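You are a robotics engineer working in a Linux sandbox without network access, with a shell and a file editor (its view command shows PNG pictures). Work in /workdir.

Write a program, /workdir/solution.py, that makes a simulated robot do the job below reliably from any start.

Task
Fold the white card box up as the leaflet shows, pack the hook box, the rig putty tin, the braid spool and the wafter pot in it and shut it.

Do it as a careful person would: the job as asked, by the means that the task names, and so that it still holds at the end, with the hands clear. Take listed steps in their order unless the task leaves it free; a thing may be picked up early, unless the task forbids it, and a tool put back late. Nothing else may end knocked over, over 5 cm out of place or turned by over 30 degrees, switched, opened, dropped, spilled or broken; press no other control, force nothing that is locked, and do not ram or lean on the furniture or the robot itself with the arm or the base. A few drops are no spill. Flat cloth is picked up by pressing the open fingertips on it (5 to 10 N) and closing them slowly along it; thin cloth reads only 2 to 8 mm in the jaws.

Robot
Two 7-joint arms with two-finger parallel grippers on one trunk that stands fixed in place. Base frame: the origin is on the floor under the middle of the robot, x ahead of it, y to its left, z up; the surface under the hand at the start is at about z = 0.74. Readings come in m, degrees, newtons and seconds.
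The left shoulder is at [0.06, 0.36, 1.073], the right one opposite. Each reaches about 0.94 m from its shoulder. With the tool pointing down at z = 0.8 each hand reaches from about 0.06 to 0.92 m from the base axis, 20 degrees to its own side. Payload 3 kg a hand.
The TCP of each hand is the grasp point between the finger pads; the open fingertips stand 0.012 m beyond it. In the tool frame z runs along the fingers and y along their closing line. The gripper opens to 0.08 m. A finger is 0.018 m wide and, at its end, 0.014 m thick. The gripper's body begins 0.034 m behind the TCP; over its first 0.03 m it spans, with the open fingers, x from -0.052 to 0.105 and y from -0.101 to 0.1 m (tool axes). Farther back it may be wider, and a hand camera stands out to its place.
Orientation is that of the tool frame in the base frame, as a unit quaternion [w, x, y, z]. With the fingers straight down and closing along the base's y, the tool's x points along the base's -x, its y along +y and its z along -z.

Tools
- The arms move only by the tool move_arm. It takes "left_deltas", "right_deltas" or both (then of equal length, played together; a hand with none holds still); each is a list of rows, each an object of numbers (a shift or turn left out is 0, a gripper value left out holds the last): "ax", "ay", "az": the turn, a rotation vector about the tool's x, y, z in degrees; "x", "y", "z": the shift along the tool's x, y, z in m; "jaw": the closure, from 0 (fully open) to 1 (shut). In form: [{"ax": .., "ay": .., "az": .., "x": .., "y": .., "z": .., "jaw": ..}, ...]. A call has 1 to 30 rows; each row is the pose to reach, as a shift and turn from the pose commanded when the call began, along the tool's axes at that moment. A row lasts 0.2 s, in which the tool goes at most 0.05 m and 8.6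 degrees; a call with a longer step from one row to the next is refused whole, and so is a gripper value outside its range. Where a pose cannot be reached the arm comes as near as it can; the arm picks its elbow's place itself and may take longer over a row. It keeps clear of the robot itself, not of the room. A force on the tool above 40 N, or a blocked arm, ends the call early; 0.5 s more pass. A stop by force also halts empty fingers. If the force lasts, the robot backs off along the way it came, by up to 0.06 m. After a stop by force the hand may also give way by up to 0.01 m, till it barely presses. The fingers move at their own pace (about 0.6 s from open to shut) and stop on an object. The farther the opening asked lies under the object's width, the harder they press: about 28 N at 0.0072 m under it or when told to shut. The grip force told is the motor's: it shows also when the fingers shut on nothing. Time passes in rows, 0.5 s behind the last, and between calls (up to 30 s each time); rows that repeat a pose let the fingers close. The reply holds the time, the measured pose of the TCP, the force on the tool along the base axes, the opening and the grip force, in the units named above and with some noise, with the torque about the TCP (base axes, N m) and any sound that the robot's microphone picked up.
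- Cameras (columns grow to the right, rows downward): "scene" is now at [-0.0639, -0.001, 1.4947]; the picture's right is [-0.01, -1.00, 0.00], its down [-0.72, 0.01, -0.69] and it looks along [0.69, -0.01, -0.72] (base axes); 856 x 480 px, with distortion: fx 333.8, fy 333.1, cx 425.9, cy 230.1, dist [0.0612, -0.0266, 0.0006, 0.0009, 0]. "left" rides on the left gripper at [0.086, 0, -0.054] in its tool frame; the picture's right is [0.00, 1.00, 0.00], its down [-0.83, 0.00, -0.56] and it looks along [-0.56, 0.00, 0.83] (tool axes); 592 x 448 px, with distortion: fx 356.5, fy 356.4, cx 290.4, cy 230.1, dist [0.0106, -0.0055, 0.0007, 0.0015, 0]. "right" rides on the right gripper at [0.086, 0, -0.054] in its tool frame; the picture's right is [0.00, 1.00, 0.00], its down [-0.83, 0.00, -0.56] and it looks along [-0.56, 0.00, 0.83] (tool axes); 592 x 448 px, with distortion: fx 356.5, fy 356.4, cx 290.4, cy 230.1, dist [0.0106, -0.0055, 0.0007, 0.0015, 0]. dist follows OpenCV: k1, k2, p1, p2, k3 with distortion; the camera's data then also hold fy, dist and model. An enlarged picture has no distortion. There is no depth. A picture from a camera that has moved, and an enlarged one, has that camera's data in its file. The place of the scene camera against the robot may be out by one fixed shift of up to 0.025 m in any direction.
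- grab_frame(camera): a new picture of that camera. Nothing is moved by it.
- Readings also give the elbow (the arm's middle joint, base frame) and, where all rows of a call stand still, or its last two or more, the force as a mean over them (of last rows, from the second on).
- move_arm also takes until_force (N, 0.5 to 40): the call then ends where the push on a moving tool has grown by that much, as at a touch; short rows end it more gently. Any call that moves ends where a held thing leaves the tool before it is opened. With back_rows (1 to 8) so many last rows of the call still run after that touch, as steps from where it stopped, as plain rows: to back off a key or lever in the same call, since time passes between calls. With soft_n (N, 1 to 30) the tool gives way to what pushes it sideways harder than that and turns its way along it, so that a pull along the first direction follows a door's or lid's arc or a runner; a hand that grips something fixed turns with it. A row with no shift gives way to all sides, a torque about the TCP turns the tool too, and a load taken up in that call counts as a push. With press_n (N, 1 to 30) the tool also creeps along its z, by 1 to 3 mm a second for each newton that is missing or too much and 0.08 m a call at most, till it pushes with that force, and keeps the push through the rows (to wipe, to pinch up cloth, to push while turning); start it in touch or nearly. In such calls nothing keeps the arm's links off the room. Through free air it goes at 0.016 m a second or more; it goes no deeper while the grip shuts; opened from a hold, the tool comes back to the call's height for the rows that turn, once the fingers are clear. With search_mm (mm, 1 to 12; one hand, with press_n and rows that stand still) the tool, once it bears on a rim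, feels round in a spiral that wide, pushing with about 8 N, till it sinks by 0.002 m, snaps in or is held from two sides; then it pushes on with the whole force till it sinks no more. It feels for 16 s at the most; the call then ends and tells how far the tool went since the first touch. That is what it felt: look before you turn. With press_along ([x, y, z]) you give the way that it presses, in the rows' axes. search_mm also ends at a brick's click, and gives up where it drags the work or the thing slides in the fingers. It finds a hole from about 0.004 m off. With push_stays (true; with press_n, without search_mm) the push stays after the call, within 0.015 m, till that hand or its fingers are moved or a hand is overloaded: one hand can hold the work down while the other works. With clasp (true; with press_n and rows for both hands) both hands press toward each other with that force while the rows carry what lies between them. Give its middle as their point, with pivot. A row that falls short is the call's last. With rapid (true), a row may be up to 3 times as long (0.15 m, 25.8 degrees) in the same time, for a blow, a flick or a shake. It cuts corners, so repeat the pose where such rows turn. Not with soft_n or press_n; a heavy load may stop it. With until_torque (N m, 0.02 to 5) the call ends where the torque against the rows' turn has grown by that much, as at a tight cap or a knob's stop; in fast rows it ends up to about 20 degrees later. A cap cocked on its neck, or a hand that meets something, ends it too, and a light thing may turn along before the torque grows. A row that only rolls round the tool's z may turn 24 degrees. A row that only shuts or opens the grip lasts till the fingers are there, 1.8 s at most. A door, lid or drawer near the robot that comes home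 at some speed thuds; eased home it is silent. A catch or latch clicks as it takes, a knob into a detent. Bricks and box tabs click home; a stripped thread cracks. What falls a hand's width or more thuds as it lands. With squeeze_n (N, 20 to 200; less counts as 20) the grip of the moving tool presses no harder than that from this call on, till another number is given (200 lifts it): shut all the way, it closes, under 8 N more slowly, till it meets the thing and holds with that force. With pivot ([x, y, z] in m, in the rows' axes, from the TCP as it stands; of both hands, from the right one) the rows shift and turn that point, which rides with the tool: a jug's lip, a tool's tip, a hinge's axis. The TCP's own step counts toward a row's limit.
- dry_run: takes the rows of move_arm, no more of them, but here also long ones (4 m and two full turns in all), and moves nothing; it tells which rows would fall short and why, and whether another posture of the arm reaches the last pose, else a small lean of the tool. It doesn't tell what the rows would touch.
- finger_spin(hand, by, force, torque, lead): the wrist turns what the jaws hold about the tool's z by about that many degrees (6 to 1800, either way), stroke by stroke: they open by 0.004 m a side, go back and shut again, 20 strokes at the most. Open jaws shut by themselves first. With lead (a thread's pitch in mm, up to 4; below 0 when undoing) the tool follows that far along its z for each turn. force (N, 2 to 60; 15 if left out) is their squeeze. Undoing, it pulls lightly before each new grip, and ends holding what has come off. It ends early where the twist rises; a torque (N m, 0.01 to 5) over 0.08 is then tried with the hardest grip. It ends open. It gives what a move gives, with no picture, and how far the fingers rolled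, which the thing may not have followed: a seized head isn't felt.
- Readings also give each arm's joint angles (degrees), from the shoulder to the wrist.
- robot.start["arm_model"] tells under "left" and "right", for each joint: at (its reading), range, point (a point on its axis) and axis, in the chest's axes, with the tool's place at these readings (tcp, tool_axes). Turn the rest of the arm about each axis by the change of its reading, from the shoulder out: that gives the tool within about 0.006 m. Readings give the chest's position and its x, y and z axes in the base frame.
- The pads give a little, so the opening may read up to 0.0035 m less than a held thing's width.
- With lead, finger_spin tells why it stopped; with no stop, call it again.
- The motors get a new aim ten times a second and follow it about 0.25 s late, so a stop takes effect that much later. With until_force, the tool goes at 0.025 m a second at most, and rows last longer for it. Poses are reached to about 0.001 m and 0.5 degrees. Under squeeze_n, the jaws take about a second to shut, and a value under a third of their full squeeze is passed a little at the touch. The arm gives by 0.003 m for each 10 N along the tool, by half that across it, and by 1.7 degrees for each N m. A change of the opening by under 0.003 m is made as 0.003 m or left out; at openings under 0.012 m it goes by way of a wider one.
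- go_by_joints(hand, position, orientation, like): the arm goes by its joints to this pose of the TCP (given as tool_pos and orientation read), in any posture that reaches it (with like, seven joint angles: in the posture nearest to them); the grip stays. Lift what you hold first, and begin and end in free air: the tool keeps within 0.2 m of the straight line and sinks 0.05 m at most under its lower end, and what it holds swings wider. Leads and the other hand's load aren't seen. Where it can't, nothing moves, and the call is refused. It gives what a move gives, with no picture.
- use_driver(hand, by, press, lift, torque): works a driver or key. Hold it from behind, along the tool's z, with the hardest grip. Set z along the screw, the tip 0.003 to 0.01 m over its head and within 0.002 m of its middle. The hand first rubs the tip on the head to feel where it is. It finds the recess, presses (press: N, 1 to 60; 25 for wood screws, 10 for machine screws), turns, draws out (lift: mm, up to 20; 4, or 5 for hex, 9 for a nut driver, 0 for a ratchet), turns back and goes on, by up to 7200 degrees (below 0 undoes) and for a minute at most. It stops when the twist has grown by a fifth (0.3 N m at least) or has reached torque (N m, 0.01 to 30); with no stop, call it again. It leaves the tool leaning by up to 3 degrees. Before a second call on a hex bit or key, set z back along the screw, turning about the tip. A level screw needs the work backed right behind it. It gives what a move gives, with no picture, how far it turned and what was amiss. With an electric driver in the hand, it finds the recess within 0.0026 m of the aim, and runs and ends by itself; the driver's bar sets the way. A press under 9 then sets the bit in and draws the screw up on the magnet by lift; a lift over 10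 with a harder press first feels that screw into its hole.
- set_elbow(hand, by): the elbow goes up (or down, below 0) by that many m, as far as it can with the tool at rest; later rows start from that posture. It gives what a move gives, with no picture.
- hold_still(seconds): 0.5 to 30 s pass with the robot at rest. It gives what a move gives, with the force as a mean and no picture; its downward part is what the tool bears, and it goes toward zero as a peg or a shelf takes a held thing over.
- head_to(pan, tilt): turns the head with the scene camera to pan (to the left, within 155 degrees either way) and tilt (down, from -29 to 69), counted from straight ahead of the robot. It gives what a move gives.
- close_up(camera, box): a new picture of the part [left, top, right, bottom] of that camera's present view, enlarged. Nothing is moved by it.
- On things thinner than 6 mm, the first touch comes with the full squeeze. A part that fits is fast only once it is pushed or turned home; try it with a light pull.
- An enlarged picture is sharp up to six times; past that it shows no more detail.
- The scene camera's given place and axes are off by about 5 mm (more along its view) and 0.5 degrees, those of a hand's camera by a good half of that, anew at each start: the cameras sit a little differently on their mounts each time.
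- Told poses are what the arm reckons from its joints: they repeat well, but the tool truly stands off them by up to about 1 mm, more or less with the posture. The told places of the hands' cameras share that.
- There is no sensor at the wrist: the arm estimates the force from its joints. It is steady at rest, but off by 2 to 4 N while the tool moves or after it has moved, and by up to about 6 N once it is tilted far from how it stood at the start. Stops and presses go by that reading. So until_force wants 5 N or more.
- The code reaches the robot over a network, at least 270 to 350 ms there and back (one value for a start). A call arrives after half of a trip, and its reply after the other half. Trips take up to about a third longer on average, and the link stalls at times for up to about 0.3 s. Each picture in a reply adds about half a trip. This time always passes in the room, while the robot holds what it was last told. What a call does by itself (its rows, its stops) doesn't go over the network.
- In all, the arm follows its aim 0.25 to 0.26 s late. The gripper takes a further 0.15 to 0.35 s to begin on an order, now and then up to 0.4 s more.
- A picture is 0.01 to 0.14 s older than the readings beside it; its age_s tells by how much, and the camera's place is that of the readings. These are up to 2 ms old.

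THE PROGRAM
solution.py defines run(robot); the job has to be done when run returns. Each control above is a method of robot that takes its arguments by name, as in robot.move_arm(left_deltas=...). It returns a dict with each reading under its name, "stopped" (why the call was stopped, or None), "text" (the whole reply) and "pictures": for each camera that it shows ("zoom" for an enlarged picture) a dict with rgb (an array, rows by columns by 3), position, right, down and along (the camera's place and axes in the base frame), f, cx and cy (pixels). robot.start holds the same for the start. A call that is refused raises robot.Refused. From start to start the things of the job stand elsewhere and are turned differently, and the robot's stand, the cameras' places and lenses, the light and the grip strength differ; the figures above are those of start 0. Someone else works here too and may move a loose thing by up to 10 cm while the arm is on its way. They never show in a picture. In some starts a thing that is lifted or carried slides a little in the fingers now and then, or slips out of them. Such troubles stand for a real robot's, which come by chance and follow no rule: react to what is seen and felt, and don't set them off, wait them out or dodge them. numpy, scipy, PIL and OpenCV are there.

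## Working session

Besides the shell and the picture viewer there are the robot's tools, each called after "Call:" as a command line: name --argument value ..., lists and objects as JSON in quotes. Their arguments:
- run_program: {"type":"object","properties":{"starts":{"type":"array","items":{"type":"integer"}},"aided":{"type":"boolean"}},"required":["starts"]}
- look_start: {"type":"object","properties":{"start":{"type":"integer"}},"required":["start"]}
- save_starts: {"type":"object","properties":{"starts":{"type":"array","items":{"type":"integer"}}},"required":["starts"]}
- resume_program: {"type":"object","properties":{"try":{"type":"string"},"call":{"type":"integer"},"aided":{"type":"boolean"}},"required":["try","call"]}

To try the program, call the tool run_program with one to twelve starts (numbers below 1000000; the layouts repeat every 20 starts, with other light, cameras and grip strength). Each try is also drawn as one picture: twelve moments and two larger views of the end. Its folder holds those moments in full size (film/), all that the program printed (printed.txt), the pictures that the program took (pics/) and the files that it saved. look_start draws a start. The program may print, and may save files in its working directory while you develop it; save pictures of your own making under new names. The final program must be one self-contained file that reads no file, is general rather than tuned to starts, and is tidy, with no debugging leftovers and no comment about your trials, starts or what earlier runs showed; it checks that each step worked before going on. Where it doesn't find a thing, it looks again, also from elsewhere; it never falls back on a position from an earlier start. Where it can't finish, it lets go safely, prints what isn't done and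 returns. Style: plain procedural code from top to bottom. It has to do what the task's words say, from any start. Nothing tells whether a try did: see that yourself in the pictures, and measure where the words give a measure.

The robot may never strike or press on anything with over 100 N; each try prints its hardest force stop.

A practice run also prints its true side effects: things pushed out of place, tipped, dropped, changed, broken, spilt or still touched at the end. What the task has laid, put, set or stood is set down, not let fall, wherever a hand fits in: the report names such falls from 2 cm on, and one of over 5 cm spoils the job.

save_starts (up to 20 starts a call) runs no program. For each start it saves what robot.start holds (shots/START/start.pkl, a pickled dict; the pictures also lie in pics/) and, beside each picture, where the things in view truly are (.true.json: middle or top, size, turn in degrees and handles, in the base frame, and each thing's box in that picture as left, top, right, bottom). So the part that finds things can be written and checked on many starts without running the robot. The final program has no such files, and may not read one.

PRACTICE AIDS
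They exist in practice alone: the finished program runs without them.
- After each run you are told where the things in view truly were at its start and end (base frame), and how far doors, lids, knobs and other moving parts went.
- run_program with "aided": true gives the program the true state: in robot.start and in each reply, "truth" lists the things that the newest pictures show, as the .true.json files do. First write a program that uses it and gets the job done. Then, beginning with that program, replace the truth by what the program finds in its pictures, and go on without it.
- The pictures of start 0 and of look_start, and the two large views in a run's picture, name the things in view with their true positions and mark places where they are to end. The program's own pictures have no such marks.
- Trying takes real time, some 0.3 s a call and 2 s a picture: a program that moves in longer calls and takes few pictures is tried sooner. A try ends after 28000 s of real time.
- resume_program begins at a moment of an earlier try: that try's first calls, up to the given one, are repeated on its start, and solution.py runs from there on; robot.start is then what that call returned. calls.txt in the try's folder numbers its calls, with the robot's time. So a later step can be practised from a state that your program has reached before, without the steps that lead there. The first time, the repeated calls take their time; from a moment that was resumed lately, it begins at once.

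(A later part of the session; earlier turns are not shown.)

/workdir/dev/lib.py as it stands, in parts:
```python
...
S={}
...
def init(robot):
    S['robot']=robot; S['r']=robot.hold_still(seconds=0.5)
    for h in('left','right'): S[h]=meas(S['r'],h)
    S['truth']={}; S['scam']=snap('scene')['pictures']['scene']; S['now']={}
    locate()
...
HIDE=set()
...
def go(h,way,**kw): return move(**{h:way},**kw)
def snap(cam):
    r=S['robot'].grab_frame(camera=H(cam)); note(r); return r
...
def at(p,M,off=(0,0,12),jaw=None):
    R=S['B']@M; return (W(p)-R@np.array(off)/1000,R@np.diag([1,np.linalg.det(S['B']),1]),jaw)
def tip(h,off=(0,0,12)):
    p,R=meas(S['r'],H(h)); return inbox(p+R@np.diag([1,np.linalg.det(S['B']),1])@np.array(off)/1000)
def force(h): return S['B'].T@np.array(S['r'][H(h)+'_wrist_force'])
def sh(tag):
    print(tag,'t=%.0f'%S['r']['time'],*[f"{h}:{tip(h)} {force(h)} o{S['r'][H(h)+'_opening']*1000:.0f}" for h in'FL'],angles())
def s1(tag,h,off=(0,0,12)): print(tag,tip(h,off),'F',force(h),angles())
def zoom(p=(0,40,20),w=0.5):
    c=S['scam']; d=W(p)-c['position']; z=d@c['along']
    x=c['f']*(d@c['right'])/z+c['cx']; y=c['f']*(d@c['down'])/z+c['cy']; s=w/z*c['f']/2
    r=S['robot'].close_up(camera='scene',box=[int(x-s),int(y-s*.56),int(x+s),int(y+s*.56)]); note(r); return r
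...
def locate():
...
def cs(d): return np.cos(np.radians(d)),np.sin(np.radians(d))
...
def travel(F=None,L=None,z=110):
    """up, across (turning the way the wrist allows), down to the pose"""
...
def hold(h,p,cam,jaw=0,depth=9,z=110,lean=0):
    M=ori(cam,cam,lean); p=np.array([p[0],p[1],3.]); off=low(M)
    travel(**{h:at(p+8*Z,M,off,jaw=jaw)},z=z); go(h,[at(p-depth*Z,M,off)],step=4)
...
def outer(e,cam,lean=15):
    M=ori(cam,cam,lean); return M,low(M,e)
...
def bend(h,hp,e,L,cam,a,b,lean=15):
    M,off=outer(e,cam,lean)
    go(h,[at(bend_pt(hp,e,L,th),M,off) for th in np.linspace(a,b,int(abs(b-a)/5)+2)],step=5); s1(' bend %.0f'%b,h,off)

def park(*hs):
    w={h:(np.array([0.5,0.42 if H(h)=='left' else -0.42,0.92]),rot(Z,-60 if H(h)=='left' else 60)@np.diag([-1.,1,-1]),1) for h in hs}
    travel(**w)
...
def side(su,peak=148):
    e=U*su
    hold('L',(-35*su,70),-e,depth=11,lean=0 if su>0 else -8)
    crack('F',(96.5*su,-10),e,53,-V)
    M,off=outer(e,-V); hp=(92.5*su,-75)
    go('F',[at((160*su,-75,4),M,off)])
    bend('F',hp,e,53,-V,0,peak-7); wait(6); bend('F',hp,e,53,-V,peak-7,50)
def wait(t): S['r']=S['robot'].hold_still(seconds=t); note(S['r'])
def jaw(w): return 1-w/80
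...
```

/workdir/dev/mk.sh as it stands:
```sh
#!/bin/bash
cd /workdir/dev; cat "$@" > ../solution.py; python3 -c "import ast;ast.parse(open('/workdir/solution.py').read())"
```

Call:
resume_program --try "026_start0" --call 96 --aided true

```text
start 0: the program ran to its end; ended at 291 s after 21 calls; force stops 0; side effects: dp box is still touched; dp box inner is still touched; picture: runs/027_start0/film.png
truly, at the start (base frame, m): white card box middle [0.614, 0.031, 0.741], turned 167.0 degrees; hook box middle [0.766, -0.426, 0.749], turned 150.0 degrees; white card box inside top [0.614, 0.029, 0.743], turned 167.0 degrees; rig putty tin middle [0.815, -0.316, 0.749], turned 7.0 degrees; braid spool middle [0.492, 0.287, 0.749], turned -140.0 degrees; wafter pot middle [0.818, 0.241, 0.753], turned 23.0 degrees; white card box right front ear middle [0.521, 0.173, 0.741], turned to -0.0 degrees (shut 90.0, open 0.0); white card box right side middle [0.494, 0.059, 0.741], turned to 0.0 degrees (shut 90.0, open 0.0); white card box wall top middle [0.648, 0.175, 0.741], turned to -0.0 degrees (shut 90.0, open 0.0); white card box front wall middle [0.641, 0.146, 0.741], turned to -0.0 degrees (shut 90.0, open 0.0); white card box inner wall middle [0.655, 0.204, 0.741], turned to -0.0 degrees (shut 90.0, open 0.0); white card box left lid wing middle [0.67, -0.223, 0.741], turned to 0.0 degrees (shut 90.0, open 0.0); white card box lid middle [0.561, -0.194, 0.741], turned to 0.0 degrees (shut 90.0, open 0.0); white card box lid flap middle [0.536, -0.3, 0.741], turned to 0.0 degrees (shut 90.0, open 0.0); white card box left back ear middle [0.707, -0.112, 0.741], turned to 0.0 degrees (shut 90.0, open 0.0); white card box back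 wall middle [0.587, -0.084, 0.741], turned to -0.0 degrees (shut 90.0, open 0.0)
truly, at the end (base frame, m): white card box middle [0.489, -0.005, 0.741], turned 177.0 degrees; hook box middle [0.766, -0.426, 0.749], turned 150.0 degrees; white card box inside top [0.489, -0.007, 0.743], turned 177.0 degrees; braid spool middle [0.492, 0.287, 0.749], turned -140.0 degrees; wafter pot middle [0.818, 0.241, 0.753], turned 23.0 degrees; white card box inner wall middle [0.497, 0.158, 0.784], turned to 14.1 degrees (shut 90.0, open 0.0); white card box wall top middle [0.496, 0.139, 0.762], turned to 17.4 degrees (shut 90.0, open 0.0); white card box back wall middle [0.483, -0.124, 0.741], turned to 0.0 degrees (shut 90.0, open 0.0); white card box right back ear middle [0.412, -0.093, 0.773], turned to 84.3 degrees (shut 90.0, open 0.0); white card box left back ear middle [0.556, -0.1, 0.772], turned to 84.3 degrees (shut 90.0, open 0.0); white card box front wall middle [0.495, 0.111, 0.751], turned to 19.8 degrees (shut 90.0, open 0.0); white card box right side middle [0.388, 0.0, 0.768], turned to 79.8 degrees (shut 90.0, open 0.0); white card box left side middle [0.59, -0.01, 0.768], turned to 80.6 degrees (shut 90.0, open 0.0); white card box left front ear middle [0.565, 0.082, 0.772], turned to 84.4 degrees (shut 90.0, open 0.0); white card box right front ear middle [0.421, 0.089, 0.773], turned to 84.1 degrees (shut 90.0, open 0.0); white card box lid middle [0.478, -0.236, 0.741], turned to -0.0 degrees (shut 90.0, open 0.0)
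truly, parts that move: white card box right front ear turns from 90 (shut) to 0 (open) degrees: -0 at the start, -2.2 to 143.9 on the way, 84.1 at the end; white card box right side turns from 90 (shut) to 0 (open) degrees: 0 at the start, 0 to 135.5 on the way, 79.8 at the end; white card box wall top turns from 90 (shut) to 0 (open) degrees: -0 at the start, -0 to 17.4 on the way, 17.4 at the end; white card box front wall turns from 90 (shut) to 0 (open) degrees: -0 at the start, -0.1 to 19.8 on the way, 19.8 at the end; white card box inner wall turns from 90 (shut) to 0 (open) degrees: -0 at the start, -0 to 14.1 on the way, 14.1 at the end; white card box left lid wing turns from 90 (shut) to 0 (open) degrees: 0 at the start, 0 to 0.1 on the way, 0.1 at the end; white card box lid turns from 90 (shut) to 0 (open) degrees: 0 at the start, 0 to 0.4 on the way, -0 at the end; white card box lid flap turns from 90 (shut) to 0 (open) degrees: 0 at the start, 0 to 0.4 on the way, 0.3 at the end
moved [0. 0.] yaw -0.0
hold t=270 F:[   9.5 -424.7  168.8] [-0.5  1.7  0.3] o0 L:[ 1.8 36.1  3.1] [ 6.9  7.6 24.9] o80 lfe=84 ls=81 rfe=84 rs=80
moved [-1.1 -0.6] yaw -0.0
in [   0.4 -200.6    0.2] F [ -0.8 -16.7   0.1] 
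3 [   0.3 -200.3    5.6] F [ -1.  -15.6   0. ] fw=1 iw=2 wt=2
8 [   0.3 -198.3   16.5] F [  0.5 -11.1   0.9] fw=2 iw=6 wt=7
13 [   0.3 -195.8   26.1] F [  0.8 -10.    1.7] fw=4 iw=10 wt=10
18 [   0.1 -192.    36.1] F [-0.1 -9.5  2.4] fw=7 iw=13 wt=13
23 [   0.3 -188.    45.1] F [ 1.2 -7.7  3.1] fw=10 iw=14 wt=15
28 [   0.2 -183.4   53.6] F [ 1.4 -6.5  2.1] fw=15 iw=14 wt=16
33 [  -0.1 -177.7   62.5] F [ 1.4 -5.2  1.3] fw=20 iw=14 wt=17
 t=290 F:[  -0.1 -191.    62.5] [ 1.4 -5.2  1.3] o0 L:[ 1.5 37.2  2.9] [ 3.   8.2 23.8] o80 fw=20 iw=14 wt=17
```

```bash
cd /workdir; cat > dev/e14.py <<'EOF'

def main(robot):
    init(robot); zoom(); locate(); HIDE.update(('lbe','rbe'))
    hold('L',(0,40),V,depth=10,lean=15); sh('hold')
    e=-V; hp=np.array([0,-91.5,0]); L=112; M,off=outer(e,U,0)
    travel(F=at(hp+e*(L+7)+6*Z,M,off,1)); zoom((0,-180,0),0.25); locate()
    pre=8
    go('F',[at(hp+e*(L+5)-0.5*Z,M,off),at(hp+e*(L-pre)-0.5*Z,M,off)],step=1.3); s1('in','F',off)
    go('F',[at(hp+e*(L*cs(th)[0]-pre)+(L*cs(th)[1]-0.5)*Z,M,off) for th in range(3,46,3)],step=7); s1('top','F',off)
    wait(3); s1('top','F',off)
    go('F',[at(hp+e*90+55*Z,M,off),at(hp+e*120+20*Z,M,off)],step=8); s1('rel','F',off)
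    w=52; off=off+np.sign(off)*V*w/2; u=50
    def P(v,z,j=None): return at((u,-91.5+v,z),M,off,j)
    go('F',[P(-120,20,jaw(w))]*4)
    for v,z in((-100,20),(-88,42),(-70,62),(-50,76),(-29,86),(-4,90),(23,86),(38,75),(48,60),(52,50),(52,40),(50,30),(48,22)):
        go('F',[P(v,z)],step=5); s1((v,z),'F',off)
        if (v,z) in((23,86),(52,50)): zoom((0,-80,40),0.35); snap('F')
    snap('F'); zoom((0,-80,40),0.35); sh('')
EOF
dev/mk.sh lib.py e14.py
```

```text
(no output)
```

Call:
resume_program --try "026_start0" --call 96 --aided true

```text
start 0: the program ran to its end; ended at 297 s after 18 calls; force stops 1, the hardest at 43 N; side effects: dp box is still touched; picture: runs/028_start0/film.png
truly, at the start (base frame, m): white card box middle [0.614, 0.031, 0.741], turned 167.0 degrees; hook box middle [0.766, -0.426, 0.749], turned 150.0 degrees; white card box inside top [0.614, 0.029, 0.743], turned 167.0 degrees; rig putty tin middle [0.815, -0.316, 0.749], turned 7.0 degrees; braid spool middle [0.492, 0.287, 0.749], turned -140.0 degrees; wafter pot middle [0.818, 0.241, 0.753], turned 23.0 degrees; white card box right front ear middle [0.521, 0.173, 0.741], turned to -0.0 degrees (shut 90.0, open 0.0); white card box right side middle [0.494, 0.059, 0.741], turned to 0.0 degrees (shut 90.0, open 0.0); white card box wall top middle [0.648, 0.175, 0.741], turned to -0.0 degrees (shut 90.0, open 0.0); white card box front wall middle [0.641, 0.146, 0.741], turned to -0.0 degrees (shut 90.0, open 0.0); white card box inner wall middle [0.655, 0.204, 0.741], turned to -0.0 degrees (shut 90.0, open 0.0); white card box left lid wing middle [0.67, -0.223, 0.741], turned to 0.0 degrees (shut 90.0, open 0.0); white card box lid middle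 [0.561, -0.194, 0.741], turned to 0.0 degrees (shut 90.0, open 0.0); white card box lid flap middle [0.536, -0.3, 0.741], turned to 0.0 degrees (shut 90.0, open 0.0); white card box left back ear middle [0.707, -0.112, 0.741], turned to 0.0 degrees (shut 90.0, open 0.0); white card box back wall middle [0.587, -0.084, 0.741], turned to -0.0 degrees (shut 90.0, open 0.0)
truly, at the end (base frame, m): white card box middle [0.489, -0.013, 0.741], turned 177.0 degrees; hook box middle [0.766, -0.426, 0.749], turned 150.0 degrees; white card box inside top [0.489, -0.015, 0.743], turned 177.0 degrees; braid spool middle [0.492, 0.287, 0.749], turned -140.0 degrees; wafter pot middle [0.818, 0.241, 0.753], turned 23.0 degrees; white card box inner wall middle [0.498, 0.161, 0.766], turned to 1.1 degrees (shut 90.0, open 0.0); white card box back wall middle [0.484, -0.131, 0.741], turned to 0.0 degrees (shut 90.0, open 0.0); white card box right back ear middle [0.413, -0.101, 0.773], turned to 84.2 degrees (shut 90.0, open 0.0); white card box right side middle [0.388, -0.008, 0.768], turned to 79.8 degrees (shut 90.0, open 0.0); white card box left side middle [0.59, -0.018, 0.768], turned to 80.6 degrees (shut 90.0, open 0.0); white card box wall top middle [0.496, 0.133, 0.757], turned to 1.1 degrees (shut 90.0, open 0.0); white card box front wall middle [0.495, 0.104, 0.749], turned to 16.2 degrees (shut 90.0, open 0.0); white card box right front ear middle [0.421, 0.082, 0.773], turned to 83.9 degrees (shut 90.0, open 0.0); white card box left front ear middle [0.566, 0.075, 0.772], turned to 84.2 degrees (shut 90.0, open 0.0); white card box lid middle [0.479, -0.244, 0.741], turned to -0.0 degrees (shut 90.0, open 0.0); white card box right lid wing middle [0.366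, -0.242, 0.742], turned to 0.1 degrees (shut 90.0, open 0.0)
truly, parts that move: white card box right front ear turns from 90 (shut) to 0 (open) degrees: -0 at the start, -0 to 84.1 on the way, 83.9 at the end; white card box right side turns from 90 (shut) to 0 (open) degrees: 0 at the start, 0 to 79.8 on the way, 79.8 at the end; white card box wall top turns from 90 (shut) to 0 (open) degrees: -0 at the start, -0 to 14 on the way, 1.1 at the end; white card box front wall turns from 90 (shut) to 0 (open) degrees: -0 at the start, -0 to 34.8 on the way, 16.2 at the end; white card box inner wall turns from 90 (shut) to 0 (open) degrees: -0 at the start, -0 to 13 on the way, 1.1 at the end; white card box left lid wing turns from 90 (shut) to 0 (open) degrees: 0 at the start, 0 to 0.1 on the way, 0.1 at the end; white card box lid turns from 90 (shut) to 0 (open) degrees: 0 at the start, 0 to 0.1 on the way, -0 at the end; white card box lid flap turns from 90 (shut) to 0 (open) degrees: 0 at the start, 0 to 0.3 on the way, 0.3 at the end
moved [0. 0.] yaw -0.0
hold t=271 F:[   9.5 -424.5  168.9] [-0.4  1.1  0.5] o0 L:[ 2.8 32.3  5.3] [ 5.1  4.2 24.9] o80 lfe=84 ls=81 rfe=84 rs=80
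moved [-0.7 -0.1] yaw -0.0
in [   0.5 -200.7    0.5] F [  0.4 -14.    0.5] lfe=84 ls=81 rfe=84 rs=80
top [   0.4 -163.3   80.6] F [-1.3 -3.3  1.5] fw=34 iw=13 lfe=84 ls=81 rfe=84 rs=80 wt=14
top [   0.4 -163.4   80.6] F [-0.9 -3.7  1.9] fw=35 iw=13 lfe=84 ls=81 rfe=84 rs=80 wt=14
rel [   1.  -210.6   21. ] F [0.9 1.9 0.5] fw=16 iw=1 lfe=84 ls=81 rfe=84 rs=80 wt=1
RESYNC left [-1.1  4.4  2.3] stopped in row 4 (right hand): the force on the tool passed its limit at 43 N (the readings are from after the stop); the commanded pose is now the measured one []
STOP t=296 F:[  51.4 -235.    22.3] [0.6 2.1 0.3] o52 L:[ 1.3 33.6  5.6] [-1.2  1.1 -1. ] o80 fw=16 iw=1 lfe=84 ls=81 rfe=84 rs=80 wt=1
```

```bash
cd /workdir; sed -i "s/go('F',\[P(-120,20,jaw(w))\]\*4)/go('F',[P(-120,20)]); go('F',[P(-120,20,jaw(w))]*4); HIDE.clear(); HIDE.update(('lbe','rbe'))/; s/depth=10,lean=15/depth=8,lean=15/" dev/e14.py; dev/mk.sh lib.py e14.py
```

```text
(no output)
```

Call:
resume_program --try "026_start0" --call 96 --aided true

```text
start 0: the program ran to its end; ended at 299 s after 20 calls; force stops 1, the hardest at 41 N; side effects: dp box is still touched; picture: runs/029_start0/film.png
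truly, at the start (base frame, m): white card box middle [0.614, 0.031, 0.741], turned 167.0 degrees; hook box middle [0.766, -0.426, 0.749], turned 150.0 degrees; white card box inside top [0.614, 0.029, 0.743], turned 167.0 degrees; rig putty tin middle [0.815, -0.316, 0.749], turned 7.0 degrees; braid spool middle [0.492, 0.287, 0.749], turned -140.0 degrees; wafter pot middle [0.818, 0.241, 0.753], turned 23.0 degrees; white card box right front ear middle [0.521, 0.173, 0.741], turned to -0.0 degrees (shut 90.0, open 0.0); white card box right side middle [0.494, 0.059, 0.741], turned to 0.0 degrees (shut 90.0, open 0.0); white card box wall top middle [0.648, 0.175, 0.741], turned to -0.0 degrees (shut 90.0, open 0.0); white card box front wall middle [0.641, 0.146, 0.741], turned to -0.0 degrees (shut 90.0, open 0.0); white card box inner wall middle [0.655, 0.204, 0.741], turned to -0.0 degrees (shut 90.0, open 0.0); white card box left lid wing middle [0.67, -0.223, 0.741], turned to 0.0 degrees (shut 90.0, open 0.0); white card box lid middle [0.561, -0.194, 0.741], turned to 0.0 degrees (shut 90.0, open 0.0); white card box lid flap middle [0.536, -0.3, 0.741], turned to 0.0 degrees (shut 90.0, open 0.0); white card box left back ear middle [0.707, -0.112, 0.741], turned to 0.0 degrees (shut 90.0, open 0.0); white card box back wall middle [0.587, -0.084, 0.741], turned to -0.0 degrees (shut 90.0, open 0.0)
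truly, at the end (base frame, m): white card box middle [0.49, -0.013, 0.741], turned 177.0 degrees; hook box middle [0.766, -0.426, 0.749], turned 150.0 degrees; white card box inside top [0.49, -0.015, 0.743], turned 177.0 degrees; braid spool middle [0.492, 0.287, 0.749], turned -140.0 degrees; wafter pot middle [0.818, 0.241, 0.753], turned 23.0 degrees; white card box inner wall middle [0.498, 0.16, 0.767], turned to 1.3 degrees (shut 90.0, open 0.0); white card box back wall middle [0.485, -0.131, 0.742], turned to 0.0 degrees (shut 90.0, open 0.0); white card box right back ear middle [0.413, -0.101, 0.773], turned to 84.1 degrees (shut 90.0, open 0.0); white card box right side middle [0.389, -0.008, 0.768], turned to 79.8 degrees (shut 90.0, open 0.0); white card box left side middle [0.591, -0.018, 0.768], turned to 80.6 degrees (shut 90.0, open 0.0); white card box wall top middle [0.497, 0.133, 0.757], turned to 1.3 degrees (shut 90.0, open 0.0); white card box front wall middle [0.496, 0.104, 0.749], turned to 16.0 degrees (shut 90.0, open 0.0); white card box right front ear middle [0.422, 0.081, 0.773], turned to 83.9 degrees (shut 90.0, open 0.0); white card box left front ear middle [0.566, 0.075, 0.772], turned to 84.2 degrees (shut 90.0, open 0.0); white card box lid middle [0.479, -0.244, 0.741], turned to -0.0 degrees (shut 90.0, open 0.0); white card box right lid wing middle [0.366, -0.242, 0.742], turned to 0.1 degrees (shut 90.0, open 0.0)
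truly, parts that move: white card box right front ear turns from 90 (shut) to 0 (open) degrees: -0 at the start, -0 to 84.1 on the way, 83.9 at the end; white card box right side turns from 90 (shut) to 0 (open) degrees: 0 at the start, 0 to 79.8 on the way, 79.8 at the end; white card box wall top turns from 90 (shut) to 0 (open) degrees: -0 at the start, -0 to 13.6 on the way, 1.3 at the end; white card box front wall turns from 90 (shut) to 0 (open) degrees: -0 at the start, -0 to 35.1 on the way, 16 at the end; white card box inner wall turns from 90 (shut) to 0 (open) degrees: -0 at the start, -0 to 12.5 on the way, 1.3 at the end; white card box left lid wing turns from 90 (shut) to 0 (open) degrees: 0 at the start, 0 to 0.1 on the way, 0.1 at the end; white card box lid turns from 90 (shut) to 0 (open) degrees: 0 at the start, 0 to 0.1 on the way, -0 at the end; white card box lid flap turns from 90 (shut) to 0 (open) degrees: 0 at the start, 0 to 0.3 on the way, 0.3 at the end
moved [0. 0.] yaw -0.0
hold t=271 F:[   9.5 -424.5  168.9] [-0.4  1.1  0.4] o0 L:[ 2.7 32.4  5.3] [ 4.6  3.8 23. ] o80 lfe=84 ls=81 rfe=84 rs=80
moved [-0.3 -0.1] yaw -0.2
in [   0.4 -200.5    0.1] F [  0.2 -13.4   0.5] lfe=84 ls=81 rfe=84 rs=80
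top [   0.1 -163.4   80.4] F [ 1.2 -3.7  2.9] fw=35 iw=12 lfe=84 ls=81 rfe=84 rs=80 wt=14
top [   0.1 -163.4   80.6] F [ 1.2 -3.6  3.2] fw=35 iw=12 lfe=84 ls=81 rfe=84 rs=80 wt=13
rel [   0.5 -210.5   21.1] F [0.6 2.4 0.1] fw=16 iw=1 lfe=84 ls=81 rfe=84 rs=80 wt=1
(-100, 20) [  51.3 -195.6   22.6] F [  1.1 -14.6   3.3] fw=17 iw=1 lfe=84 ls=81 rfe=84 rs=80 wt=1
RESYNC left [ -0.6  14.3 -16.7] stopped in row 3 (right hand): the force on the tool passed its limit at 41 N (the readings are from after the stop); the commanded pose is now the measured one []
STOP t=298 F:[  51.4 -233.    25.3] [1.3 1.  1.8] o52 L:[ 1.4 34.3  5.5] [-1.9  0.7  0.5] o80 fw=16 iw=1 lfe=84 ls=81 rfe=84 rs=80 wt=1
```

```bash
cd /workdir; sed -i "s/for v,z in((-100,20).*/for v,z in((-106,20),(-98.5,38.6),(-88,55.6),(-74.4,70.5),(-58.6,82),(-41,90),(-22,94),(0,94),(24,88),(40,75),(48,60),(52,50),(52,40),(50,30),(48,22)):/; s/(23,86),(52,50)/(24,88),(52,50)/" dev/e14.py; dev/mk.sh lib.py e14.py
```

```text
(no output)
```

Call:
resume_program --try "026_start0" --call 96 --aided true

```text
start 0: the program ran to its end; ended at 313 s after 30 calls; force stops 0; side effects: dp box is still touched; dp box inner is still touched; picture: runs/030_start0/film.png
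truly, at the start (base frame, m): white card box middle [0.614, 0.031, 0.741], turned 167.0 degrees; hook box middle [0.766, -0.426, 0.749], turned 150.0 degrees; white card box inside top [0.614, 0.029, 0.743], turned 167.0 degrees; rig putty tin middle [0.815, -0.316, 0.749], turned 7.0 degrees; braid spool middle [0.492, 0.287, 0.749], turned -140.0 degrees; wafter pot middle [0.818, 0.241, 0.753], turned 23.0 degrees; white card box right front ear middle [0.521, 0.173, 0.741], turned to -0.0 degrees (shut 90.0, open 0.0); white card box right side middle [0.494, 0.059, 0.741], turned to 0.0 degrees (shut 90.0, open 0.0); white card box wall top middle [0.648, 0.175, 0.741], turned to -0.0 degrees (shut 90.0, open 0.0); white card box front wall middle [0.641, 0.146, 0.741], turned to -0.0 degrees (shut 90.0, open 0.0); white card box inner wall middle [0.655, 0.204, 0.741], turned to -0.0 degrees (shut 90.0, open 0.0); white card box left lid wing middle [0.67, -0.223, 0.741], turned to 0.0 degrees (shut 90.0, open 0.0); white card box lid middle [0.561, -0.194, 0.741], turned to 0.0 degrees (shut 90.0, open 0.0); white card box lid flap middle [0.536, -0.3, 0.741], turned to 0.0 degrees (shut 90.0, open 0.0); white card box left back ear middle [0.707, -0.112, 0.741], turned to 0.0 degrees (shut 90.0, open 0.0); white card box back wall middle [0.587, -0.084, 0.741], turned to -0.0 degrees (shut 90.0, open 0.0)
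truly, at the end (base frame, m): white card box middle [0.489, -0.006, 0.741], turned 177.0 degrees; hook box middle [0.766, -0.426, 0.749], turned 150.0 degrees; white card box inside top [0.489, -0.008, 0.743], turned 177.0 degrees; braid spool middle [0.492, 0.287, 0.749], turned -140.0 degrees; white card box inner wall middle [0.493, 0.067, 0.824], turned to 11.9 degrees (shut 90.0, open 0.0); white card box wall top middle [0.493, 0.081, 0.798], turned to 14.5 degrees (shut 90.0, open 0.0); white card box right front ear middle [0.419, 0.076, 0.773], turned to 108.7 degrees (shut 90.0, open 0.0); white card box back wall middle [0.483, -0.124, 0.741], turned to 0.0 degrees (shut 90.0, open 0.0); white card box right back ear middle [0.412, -0.093, 0.773], turned to 84.3 degrees (shut 90.0, open 0.0); white card box front wall middle [0.493, 0.084, 0.768], turned to 93.6 degrees (shut 90.0, open 0.0); white card box right side middle [0.388, -0.001, 0.768], turned to 78.9 degrees (shut 90.0, open 0.0); white card box left side middle [0.59, -0.011, 0.768], turned to 79.7 degrees (shut 90.0, open 0.0); white card box left front ear middle [0.567, 0.068, 0.772], turned to 110.8 degrees (shut 90.0, open 0.0); white card box lid middle [0.478, -0.237, 0.741], turned to -0.0 degrees (shut 90.0, open 0.0); white card box right lid wing middle [0.365, -0.235, 0.742], turned to 0.1 degrees (shut 90.0, open 0.0); white card box left lid wing middle [0.59, -0.246, 0.742], turned to 0.1 degrees (shut 90.0, open 0.0)
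truly, parts that move: white card box right front ear turns from 90 (shut) to 0 (open) degrees: -0 at the start, -0 to 108.7 on the way, 108.7 at the end; white card box right side turns from 90 (shut) to 0 (open) degrees: 0 at the start, 0 to 79.8 on the way, 78.9 at the end; white card box wall top turns from 90 (shut) to 0 (open) degrees: -0 at the start, -0 to 14.5 on the way, 14.5 at the end; white card box front wall turns from 90 (shut) to 0 (open) degrees: -0 at the start, -0 to 93.6 on the way, 93.6 at the end; white card box inner wall turns from 90 (shut) to 0 (open) degrees: -0 at the start, -0 to 12.5 on the way, 11.9 at the end; white card box left lid wing turns from 90 (shut) to 0 (open) degrees: 0 at the start, 0 to 0.1 on the way, 0.1 at the end; white card box lid turns from 90 (shut) to 0 (open) degrees: 0 at the start, 0 to 0.1 on the way, -0 at the end; white card box lid flap turns from 90 (shut) to 0 (open) degrees: 0 at the start, 0 to 0.3 on the way, 0.3 at the end
moved [0. 0.] yaw -0.0
hold t=271 F:[   9.5 -424.5  168.9] [-0.4  1.1  0.4] o0 L:[ 2.7 32.4  5.3] [ 4.6  3.8 23. ] o80 lfe=84 ls=81 rfe=84 rs=80
moved [-0.3 -0.1] yaw -0.2
in [  -0.1 -200.4    0.4] F [  0.1 -13.2   0.7] lfe=84 ls=81 rfe=84 rs=80
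top [  -0.  -163.2   80.8] F [ 0.9 -3.8  2.8] fw=35 iw=12 lfe=84 ls=81 rfe=84 rs=80 wt=14
top [  -0.1 -163.2   80.9] F [ 0.9 -3.8  2.9] fw=35 iw=12 lfe=84 ls=81 rfe=84 rs=80 wt=13
rel [   0.5 -210.9   21.1] F [ 0.5  2.5 -0.3] fw=16 iw=1 lfe=84 ls=81 rfe=84 rs=80 wt=1
(-106, 20) [  51.3 -198.7   21.8] F [ 0.5 -5.9  1.3] fw=16 iw=1 lfe=84 ls=81 rfe=84 rs=80 wt=1
(-98.5, 38.6) [  51.3 -190.8   41.1] F [ 1.3 -5.1  2.8] fw=24 iw=4 lfe=84 ls=81 rfe=84 rs=80 wt=4
(-88, 55.6) [  50.8 -179.9   57.8] F [ 2.7 -4.5  1.4] fw=31 iw=7 lfe=84 ls=81 rfe=84 rs=80 wt=8
(-74.4, 70.5) [  51.2 -165.9   72.4] F [ 3.9 -3.4  2.1] fw=39 iw=9 lfe=84 ls=81 rfe=84 rs=80 wt=10
(-58.6, 82) [  50.8 -149.9   84.2] F [ 1.3 -0.6  2.4] fw=49 iw=10 lfe=84 ls=81 rfe=84 rs=80 wt=11
(-41, 90) [  50.3 -132.4   92.6] F [-0.8 -0.7  0.6] fw=60 iw=9 lfe=84 ls=81 rfe=84 rs=80 wt=10
(-22, 94) [  50.4 -113.    95.9] F [-0.3 -0.3  1.8] fw=71 iw=8 lfe=85 ls=80 rfe=85 rs=80 wt=9
(0, 94) [ 50.3 -91.   95.9] F [-0.8 -0.8  1.8] fw=85 iw=7 lfe=89 ls=80 rfe=88 rs=79 wt=8
(24, 88) [ 50.5 -70.   90.8] F [-0.6 -3.3  3.2] fw=93 iw=12 lfe=109 ls=80 rfe=108 rs=79 wt=14
RESYNC left [ 0.4 18.5 15.5] None ['left hand out of reach, approached as far as the arm can: row 1 (row 1: the arm would meet the other arm; short by 0.004 m and 0.0 degrees)']
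STOP t=313 F:[  50.5 -109.2   90.5] [-0.9 -2.8  3.1] o52 L:[ 1.5 33.1  5.1] [ 0.4  4.8 21.4] o80 fw=94 iw=12 lfe=111 ls=80 rfe=109 rs=79 wt=14
```

```bash
cd /workdir; cat > dev/e16.py <<'EOF'

def main(robot):
    init(robot); park('F','L'); zoom(); locate(); print('BOX',S['c']*1000,S['B'][:,1]*100)
    side(1); hp=(92.5,-75)
    for b in (160,172):
        bend('F',hp,U,53,-V,50,b); wait(6); s1('','F'); bend('F',hp,U,53,-V,b,50)
EOF
dev/mk.sh lib.py e16.py
```

```text
(no output)
```

Call:
run_program --starts '[3,4,29,43]' --aided true

```text
start 3: the program ran to its end; ended at 95 s after 26 calls; force stops 0; side effects: dp box is still touched; dp box back is still touched; picture: runs/031_start3/film.png
truly, at the start (base frame, m): white card box middle [0.648, 0.055, 0.741], turned 163.0 degrees; hook box middle [0.794, -0.339, 0.749], turned 177.0 degrees; white card box inside top [0.647, 0.054, 0.743], turned 163.0 degrees; rig putty tin middle [0.557, -0.474, 0.749], turned 77.0 degrees; braid spool middle [0.52, 0.324, 0.749], turned -85.0 degrees; wafter pot middle [0.712, 0.434, 0.753], turned 1.0 degrees; white card box right front ear middle [0.565, 0.204, 0.741], turned to -0.0 degrees (shut 90.0, open 0.0); white card box inner wall middle [0.7, 0.225, 0.741], turned to -0.0 degrees (shut 90.0, open 0.0); white card box wall top middle [0.692, 0.197, 0.741], turned to -0.0 degrees (shut 90.0, open 0.0); white card box front wall middle [0.683, 0.168, 0.741], turned to -0.0 degrees (shut 90.0, open 0.0); white card box lid flap middle [0.548, -0.269, 0.741], turned to 0.0 degrees (shut 90.0, open 0.0); white card box lid middle [0.58, -0.166, 0.741], turned to 0.0 degrees (shut 90.0, open 0.0); white card box right side middle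 [0.53, 0.092, 0.741], turned to 0.0 degrees (shut 90.0, open 0.0); white card box left lid wing middle [0.686, -0.202, 0.741], turned to 0.0 degrees (shut 90.0, open 0.0); white card box right lid wing middle [0.471, -0.136, 0.741], turned to 0.0 degrees (shut 90.0, open 0.0); white card box left front ear middle [0.8, 0.131, 0.741], turned to -0.0 degrees (shut 90.0, open 0.0)
truly, at the end (base frame, m): white card box middle [0.654, 0.055, 0.741], turned 162.0 degrees; hook box middle [0.794, -0.339, 0.749], turned 177.0 degrees; white card box inside top [0.654, 0.053, 0.743], turned 162.0 degrees; rig putty tin middle [0.557, -0.474, 0.749], turned 77.0 degrees; braid spool middle [0.52, 0.324, 0.749], turned -85.0 degrees; wafter pot middle [0.712, 0.434, 0.753], turned 1.0 degrees; white card box right front ear middle [0.581, 0.195, 0.77], turned to -41.3 degrees (shut 90.0, open 0.0); white card box back wall middle [0.617, -0.058, 0.741], turned to -0.0 degrees (shut 90.0, open 0.0); white card box right side middle [0.565, 0.084, 0.768], turned to 95.0 degrees (shut 90.0, open 0.0); white card box left back ear middle [0.734, -0.096, 0.742], turned to 0.0 degrees (shut 90.0, open 0.0); white card box left side middle [0.771, 0.016, 0.742], turned to 0.0 degrees (shut 90.0, open 0.0); white card box right back ear middle [0.512, -0.015, 0.77], turned to -41.3 degrees (shut 90.0, open 0.0); white card box front wall middle [0.691, 0.167, 0.742], turned to -0.0 degrees (shut 90.0, open 0.0); white card box lid middle [0.582, -0.165, 0.741], turned to 0.0 degrees (shut 90.0, open 0.0); white card box wall top middle [0.7, 0.195, 0.742], turned to -0.0 degrees (shut 90.0, open 0.0); white card box left lid wing middle [0.688, -0.204, 0.742], turned to 0.0 degrees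 (shut 90.0, open 0.0)
truly, parts that move: white card box right front ear turns from 90 (shut) to 0 (open) degrees: -0 at the start, -74.3 to -0 on the way, -41.3 at the end; white card box inner wall turns from 90 (shut) to 0 (open) degrees: -0 at the start, -0 to -0 on the way, 0 at the end; white card box wall top turns from 90 (shut) to 0 (open) degrees: -0 at the start, -0 to -0 on the way, -0 at the end; white card box front wall turns from 90 (shut) to 0 (open) degrees: -0 at the start, -0 to -0 on the way, -0 at the end; white card box lid flap turns from 90 (shut) to 0 (open) degrees: 0 at the start, 0 to 0 on the way, 0 at the end; white card box lid turns from 90 (shut) to 0 (open) degrees: 0 at the start, 0 to 0 on the way, 0 at the end; white card box right side turns from 90 (shut) to 0 (open) degrees: 0 at the start, 0 to 159.6 on the way, 95 at the end; white card box left lid wing turns from 90 (shut) to 0 (open) degrees: 0 at the start, 0 to 0 on the way, 0 at the end
moved [0.1 0.1] yaw 0.1
BOX [648.   55.3 740. ] [-29.6 -95.5   0. ]
 bite [156.8  -9.7   3.4] F [-0.3 -0.2  1.9] rs=6
 bite [156.3 -10.1   4.1] F [-0.3  0.7  0.7] rs=21
 bend 141 [ 61.3 -74.   30.6] F [5.2 0.9 5.2] rs=134
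 bend 50 [118.6 -75.   32. ] F [0.1 0.  1.2] rs=79
 bend 160 [ 55.8 -74.7  22.6] F [ 9.9  1.1 14.8] rbe=-20 rfe=-20 rs=144
 [ 68.  -66.7  23.2] F [ 6.8  0.6 10.9] rbe=-36 rfe=-36 rs=149
 bend 50 [119.5 -74.8  32.2] F [-0.7  0.3  1.2] rbe=-17 rfe=-17 rs=88
 bend 172 [ 52.5 -74.4  16.2] F [ 9.3  1.3 18.8] rbe=-51 rfe=-51 rs=154
 [ 64.9 -66.   16.4] F [ 4.8  1.4 13.7] rbe=-74 rfe=-74 rs=160
 bend 50 [118.7 -75.   32.2] F [0.  0.  1.6] rbe=-41 rfe=-41 rs=95

start 4: the program ran to its end; ended at 28 s after 15 calls; force stops 1, the hardest at 40 N; side effects: dp box is still touched; dp box back is still touched; picture: runs/031_start4/film.png
truly, at the start (base frame, m): white card box middle [0.563, -0.162, 0.741], turned 1.0 degrees; hook box middle [0.651, -0.429, 0.749], turned -10.0 degrees; white card box inside top [0.563, -0.16, 0.743], turned 1.0 degrees; rig putty tin middle [0.507, -0.491, 0.749], turned -117.0 degrees; braid spool middle [0.824, 0.278, 0.749], turned -41.0 degrees; wafter pot middle [0.517, 0.285, 0.753], turned -91.0 degrees; white card box wall top middle [0.566, -0.31, 0.741], turned to -0.0 degrees (shut 90.0, open 0.0); white card box front wall middle [0.566, -0.28, 0.741], turned to -0.0 degrees (shut 90.0, open 0.0); white card box inner wall middle [0.567, -0.339, 0.741], turned to -0.0 degrees (shut 90.0, open 0.0); white card box left front ear middle [0.443, -0.282, 0.741], turned to -0.0 degrees (shut 90.0, open 0.0); white card box right front ear middle [0.689, -0.277, 0.741], turned to -0.0 degrees (shut 90.0, open 0.0); white card box lid middle [0.559, 0.07, 0.741], turned to 0.0 degrees (shut 90.0, open 0.0); white card box lid flap middle [0.557, 0.178, 0.741], turned to 0.0 degrees (shut 90.0, open 0.0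); white card box left side middle [0.44, -0.164, 0.741], turned to 0.0 degrees (shut 90.0, open 0.0); white card box left lid wing middle [0.446, 0.071, 0.741], turned to 0.0 degrees (shut 90.0, open 0.0); white card box right lid wing middle [0.672, 0.075, 0.741], turned to 0.0 degrees (shut 90.0, open 0.0)
truly, at the end (base frame, m): white card box middle [0.567, -0.162, 0.742], turned 1.0 degrees; hook box middle [0.651, -0.429, 0.749], turned -10.0 degrees; white card box inside top [0.567, -0.16, 0.743], turned 1.0 degrees; rig putty tin middle [0.507, -0.491, 0.749], turned -117.0 degrees; braid spool middle [0.824, 0.278, 0.749], turned -41.0 degrees; wafter pot middle [0.517, 0.285, 0.753], turned -91.0 degrees; white card box left side middle [0.444, -0.165, 0.741], turned to -0.0 degrees (shut 90.0, open 0.0); white card box back wall middle [0.564, -0.044, 0.741], turned to -0.0 degrees (shut 90.0, open 0.0); white card box right back ear middle [0.687, -0.042, 0.742], turned to 0.0 degrees (shut 90.0, open 0.0); white card box right side middle [0.69, -0.159, 0.742], turned to 0.0 degrees (shut 90.0, open 0.0); white card box left front ear middle [0.447, -0.282, 0.742], turned to 0.0 degrees (shut 90.0, open 0.0); white card box left back ear middle [0.441, -0.047, 0.742], turned to 0.0 degrees (shut 90.0, open 0.0); white card box lid middle [0.562, 0.069, 0.741], turned to 0.0 degrees (shut 90.0, open 0.0); white card box right lid wing middle [0.674, 0.075, 0.742], turned to 0.0 degrees (shut 90.0, open 0.0); white card box front wall middle [0.57, -0.28, 0.742], turned to 0.0 degrees (shut 90.0, open 0.0); white card box right front ear middle [0.693, -0.277, 0.742], turned to 0.0 degrees (shut 90.0, open 0.0)
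truly, parts that move: white card box wall top turns from 90 (shut) to 0 (open) degrees: -0 at the start, -0 to -0 on the way, -0 at the end; white card box front wall turns from 90 (shut) to 0 (open) degrees: -0 at the start, -0 to -0 on the way, 0 at the end; white card box inner wall turns from 90 (shut) to 0 (open) degrees: -0 at the start, -0 to -0 on the way, -0 at the end; white card box left front ear turns from 90 (shut) to 0 (open) degrees: -0 at the start, -0 to -0 on the way, 0 at the end; white card box right front ear turns from 90 (shut) to 0 (open) degrees: -0 at the start, -0 to -0 on the way, 0 at the end; white card box lid turns from 90 (shut) to 0 (open) degrees: 0 at the start, 0 to 0 on the way, 0 at the end; white card box lid flap turns from 90 (shut) to 0 (open) degrees: 0 at the start, 0 to 0 on the way, 0 at the end; white card box left side turns from 90 (shut) to 0 (open) degrees: 0 at the start, 0 to 0 on the way, -0 at the end
moved [-0.1 -0. ] yaw -0.0
BOX [ 563.3 -161.9  740. ] [ -2. 100.   0.]
RESYNC right [ 5.2 -0.8 -3.8] stopped in row 8 (right hand): the force on the tool passed its limit at 40 N (the readings are from after the stop); the commanded pose is now the measured one []
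STOP t=27 F:[165.6  -2.7   2.4] [-1.9  1.1 -1. ] o4 L:[-36.6  68.9   3.6] [-1.7 -0.1  1. ] o80

start 29: the program ran to its end; ended at 93 s after 26 calls; force stops 0; side effects: dp box is still touched; dp box back is still touched; picture: runs/031_start29/film.png
truly, at the start (base frame, m): white card box middle [0.596, -0.036, 0.741], turned 151.0 degrees; hook box middle [0.716, -0.547, 0.749], turned 22.0 degrees; white card box inside top [0.595, -0.037, 0.743], turned 151.0 degrees; rig putty tin middle [0.512, -0.583, 0.749], turned 49.0 degrees; braid spool middle [0.791, 0.28, 0.749], turned -81.0 degrees; wafter pot middle [0.511, 0.22, 0.753], turned -55.0 degrees; white card box inner wall middle [0.683, 0.119, 0.741], turned to -0.0 degrees (shut 90.0, open 0.0); white card box right front ear middle [0.546, 0.127, 0.741], turned to -0.0 degrees (shut 90.0, open 0.0); white card box wall top middle [0.669, 0.094, 0.741], turned to -0.0 degrees (shut 90.0, open 0.0); white card box front wall middle [0.654, 0.068, 0.741], turned to -0.0 degrees (shut 90.0, open 0.0); white card box left lid wing middle [0.58, -0.296, 0.741], turned to 0.0 degrees (shut 90.0, open 0.0); white card box lid flap middle [0.43, -0.332, 0.741], turned to 0.0 degrees (shut 90.0, open 0.0); white card box right side middle [0.489, 0.025, 0.741], turned to 0.0 degrees (shut 90.0, open 0.0); white card box left front ear middle [0.761, 0.007, 0.741], turned to -0.0 degrees (shut 90.0, open 0.0); white card box lid middle [0.483, -0.237, 0.741], turned to -0.0 degrees (shut 90.0, open 0.0); white card box left back ear middle [0.646, -0.198, 0.741], turned to 0.0 degrees (shut 90.0, open 0.0)
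truly, at the end (base frame, m): white card box middle [0.602, -0.036, 0.741], turned 150.0 degrees; hook box middle [0.716, -0.547, 0.749], turned 22.0 degrees; white card box inside top [0.602, -0.038, 0.743], turned 150.0 degrees; rig putty tin middle [0.512, -0.583, 0.749], turned 49.0 degrees; braid spool middle [0.791, 0.28, 0.749], turned -81.0 degrees; wafter pot middle [0.511, 0.22, 0.753], turned -55.0 degrees; white card box right front ear middle [0.56, 0.116, 0.77], turned to -41.7 degrees (shut 90.0, open 0.0); white card box back wall middle [0.543, -0.138, 0.741], turned to -0.0 degrees (shut 90.0, open 0.0); white card box right side middle [0.521, 0.011, 0.768], turned to 95.2 degrees (shut 90.0, open 0.0); white card box left back ear middle [0.65, -0.2, 0.742], turned to 0.0 degrees (shut 90.0, open 0.0); white card box left side middle [0.709, -0.098, 0.742], turned to 0.0 degrees (shut 90.0, open 0.0); white card box right back ear middle [0.449, -0.074, 0.77], turned to -41.7 degrees (shut 90.0, open 0.0); white card box front wall middle [0.662, 0.066, 0.742], turned to -0.0 degrees (shut 90.0, open 0.0); white card box lid middle [0.486, -0.236, 0.742], turned to 0.0 degrees (shut 90.0, open 0.0); white card box wall top middle [0.677, 0.092, 0.742], turned to -0.0 degrees (shut 90.0, open 0.0); white card box left lid wing middle [0.582, -0.296, 0.742], turned to 0.0 degrees (shut 90.0, open 0.0)
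truly, parts that move: white card box inner wall turns from 90 (shut) to 0 (open) degrees: -0 at the start, -0 to -0 on the way, 0 at the end; white card box right front ear turns from 90 (shut) to 0 (open) degrees: -0 at the start, -74.9 to -0 on the way, -41.7 at the end; white card box wall top turns from 90 (shut) to 0 (open) degrees: -0 at the start, -0 to -0 on the way, -0 at the end; white card box front wall turns from 90 (shut) to 0 (open) degrees: -0 at the start, -0 to -0 on the way, -0 at the end; white card box left lid wing turns from 90 (shut) to 0 (open) degrees: 0 at the start, 0 to 0 on the way, 0 at the end; white card box lid flap turns from 90 (shut) to 0 (open) degrees: 0 at the start, 0 to 0 on the way, 0 at the end; white card box right side turns from 90 (shut) to 0 (open) degrees: 0 at the start, 0 to 159.9 on the way, 95.2 at the end; white card box left front ear turns from 90 (shut) to 0 (open) degrees: -0 at the start, -0 to -0 on the way, 0 at the end
moved [-0.4  0.1] yaw -0.2
BOX [596.4 -36.  740. ] [-48.9 -87.3   0. ]
 bite [157.4 -10.    4.1] F [-1.2  1.4  0.5] rs=6
 bite [157.1  -9.9   4.2] F [-0.1  0.8  1.2] rs=22
 bend 141 [ 62.3 -74.1  29.9] F [3.2 1.4 4.1] rs=135
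 bend 50 [118.9 -75.2  31.9] F [-0.7  0.4  0.3] rbe=-1 rfe=-1 rs=79
 bend 160 [ 55.8 -75.   22.3] F [ 7.8  2.6 14.5] rbe=-22 rfe=-22 rs=145
 [ 68.2 -66.7  23.3] F [ 3.   1.8 10.3] rbe=-38 rfe=-38 rs=149
 bend 50 [119.2 -75.4  32.5] F [-1.2 -0.2  0.3] rbe=-18 rfe=-18 rs=88
 bend 172 [ 52.7 -74.8  15.8] F [ 6.4  0.6 16.6] rbe=-56 rfe=-56 rs=155
 [ 65.1 -66.6  15.8] F [ 3.9  0.1 13.2] rbe=-75 rfe=-75 rs=160
 bend 50 [119.4 -75.1  32.3] F [-2.7  0.8  0.8] rbe=-42 rfe=-42 rs=95

start 43: the program ran to its end; ended at 93 s after 26 calls; force stops 0; side effects: dp box is still touched; dp box back is still touched; picture: runs/031_start43/film.png
truly, at the start (base frame, m): white card box middle [0.648, 0.055, 0.741], turned 163.0 degrees; hook box middle [0.794, -0.339, 0.749], turned 177.0 degrees; white card box inside top [0.647, 0.054, 0.743], turned 163.0 degrees; rig putty tin middle [0.557, -0.474, 0.749], turned 77.0 degrees; braid spool middle [0.52, 0.324, 0.749], turned -85.0 degrees; wafter pot middle [0.712, 0.434, 0.753], turned 1.0 degrees; white card box right lid wing middle [0.471, -0.136, 0.741], turned to 0.0 degrees (shut 90.0, open 0.0); white card box lid middle [0.58, -0.166, 0.741], turned to 0.0 degrees (shut 90.0, open 0.0); white card box lid flap middle [0.548, -0.269, 0.741], turned to 0.0 degrees (shut 90.0, open 0.0); white card box right front ear middle [0.565, 0.204, 0.741], turned to -0.0 degrees (shut 90.0, open 0.0); white card box right back ear middle [0.496, -0.021, 0.741], turned to 0.0 degrees (shut 90.0, open 0.0); white card box back wall middle [0.613, -0.058, 0.741], turned to -0.0 degrees (shut 90.0, open 0.0); white card box left lid wing middle [0.686, -0.202, 0.741], turned to 0.0 degrees (shut 90.0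, open 0.0); white card box right side middle [0.53, 0.092, 0.741], turned to 0.0 degrees (shut 90.0, open 0.0); white card box wall top middle [0.692, 0.197, 0.741], turned to -0.0 degrees (shut 90.0, open 0.0); white card box inner wall middle [0.7, 0.225, 0.741], turned to -0.0 degrees (shut 90.0, open 0.0)
truly, at the end (base frame, m): white card box middle [0.654, 0.054, 0.741], turned 162.0 degrees; white card box inside top [0.653, 0.053, 0.743], turned 162.0 degrees; rig putty tin middle [0.557, -0.474, 0.749], turned 77.0 degrees; braid spool middle [0.52, 0.324, 0.749], turned -85.0 degrees; wafter pot middle [0.712, 0.434, 0.753], turned 1.0 degrees; white card box right front ear middle [0.581, 0.195, 0.77], turned to -41.3 degrees (shut 90.0, open 0.0); white card box back wall middle [0.617, -0.058, 0.741], turned to -0.0 degrees (shut 90.0, open 0.0); white card box right side middle [0.565, 0.084, 0.768], turned to 95.0 degrees (shut 90.0, open 0.0); white card box left back ear middle [0.734, -0.096, 0.742], turned to 0.2 degrees (shut 90.0, open 0.0); white card box left side middle [0.771, 0.016, 0.742], turned to 0.0 degrees (shut 90.0, open 0.0); white card box right back ear middle [0.512, -0.015, 0.77], turned to -41.3 degrees (shut 90.0, open 0.0); white card box front wall middle [0.691, 0.167, 0.742], turned to -0.0 degrees (shut 90.0, open 0.0); white card box lid middle [0.581, -0.165, 0.741], turned to 0.0 degrees (shut 90.0, open 0.0); white card box wall top middle [0.701, 0.195, 0.742], turned to -0.0 degrees (shut 90.0, open 0.0); white card box left lid wing middle [0.687, -0.204, 0.742], turned to 0.0 degrees (shut 90.0, open 0.0); white card box inner wall middle [0.71, 0.223, 0.742], turned to 0.0 degrees (shut 90.0, open 0.0)
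truly, parts that move: white card box right lid wing turns from 90 (shut) to 0 (open) degrees: 0 at the start, 0 to 0 on the way, 0 at the end; white card box lid turns from 90 (shut) to 0 (open) degrees: 0 at the start, 0 to 0 on the way, 0 at the end; white card box lid flap turns from 90 (shut) to 0 (open) degrees: 0 at the start, 0 to 0 on the way, 0 at the end; white card box right front ear turns from 90 (shut) to 0 (open) degrees: -0 at the start, -74.4 to -0 on the way, -41.3 at the end; white card box right back ear turns from 90 (shut) to 0 (open) degrees: 0 at the start, -74.4 to 0 on the way, -41.3 at the end; white card box back wall turns from 90 (shut) to 0 (open) degrees: -0 at the start, -0 to -0 on the way, -0 at the end; white card box left lid wing turns from 90 (shut) to 0 (open) degrees: 0 at the start, 0 to 0 on the way, 0 at the end; white card box right side turns from 90 (shut) to 0 (open) degrees: 0 at the start, 0 to 159.7 on the way, 95 at the end
moved [ 0.1 -0.1] yaw -0.0
BOX [648.   55.3 740. ] [-29.6 -95.5   0. ]
 bite [157.9  -9.8   4.2] F [-1.5 -3.2 -0.7] rs=5
 bite [157.2 -10.5   3.9] F [-0.9 -0.9 -3. ] rs=20
 bend 141 [ 61.5 -74.1  30.9] F [1.7 1.5 2.4] rs=134
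 bend 50 [119.7 -75.2  32.2] F [ 0.4  0.3 -1.4] rs=79
 bend 160 [ 56.1 -74.6  22.9] F [ 9.8 -2.7 11.8] rbe=-19 rfe=-19 rs=144
 [ 68.8 -66.   24.1] F [ 7.2 -2.8  9.1] rbe=-29 rfe=-29 rs=147
 bend 50 [119.3 -74.9  31.9] F [ 0.3 -2.5 -2.9] rbe=-13 rfe=-13 rs=87
 bend 172 [ 53.1 -74.3  17. ] F [11.7 -0.5 18.8] rbe=-45 rfe=-45 rs=152
 [ 65.4 -66.3  16.3] F [ 6.5 -1.4 11.4] rbe=-74 rfe=-74 rs=160
 bend 50 [119.6 -74.8  32.2] F [ 1.2 -1.6 -2.7] rbe=-41 rfe=-41 rs=95
```

```bash
cd /workdir; cat > dev/e17.py <<'EOF'

def main(robot):
    init(robot); park('F','L'); zoom(); locate()
    e=U
    for lean,zb,slide,j in((15,-0.5,1,1),(0,-0.5,1,1),(15,-2,0,1),(15,0.4,1,1),(15,-0.5,1,0.9)):
        M,off=outer(e,-V,lean); n=0; log=[]
        for k in range(12):
            hp=np.array([175.-k*0.7,-10+k,0])
            try:
                if k==0: travel(F=at(hp+6*Z,M,off,j))
                go('F',[at(hp+6*Z,M,off,j)]*4)
                way=[at(hp+z*Z,M,off) for z in(3,1.8,0.9,0.2,zb)]+[at(hp-e*d*slide+zb*Z,M,off) for d in np.arange(1.3,9,1.3)]
                go('F',way); log.append('%.1f/%.0f'%(tip('F',off)[2],force('F')[2]))
            except Stop: n+=1
        print('CASE',lean,zb,slide,j,'stops',n,*log)
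EOF
dev/mk.sh lib.py e17.py
```

```text
(no output)
```

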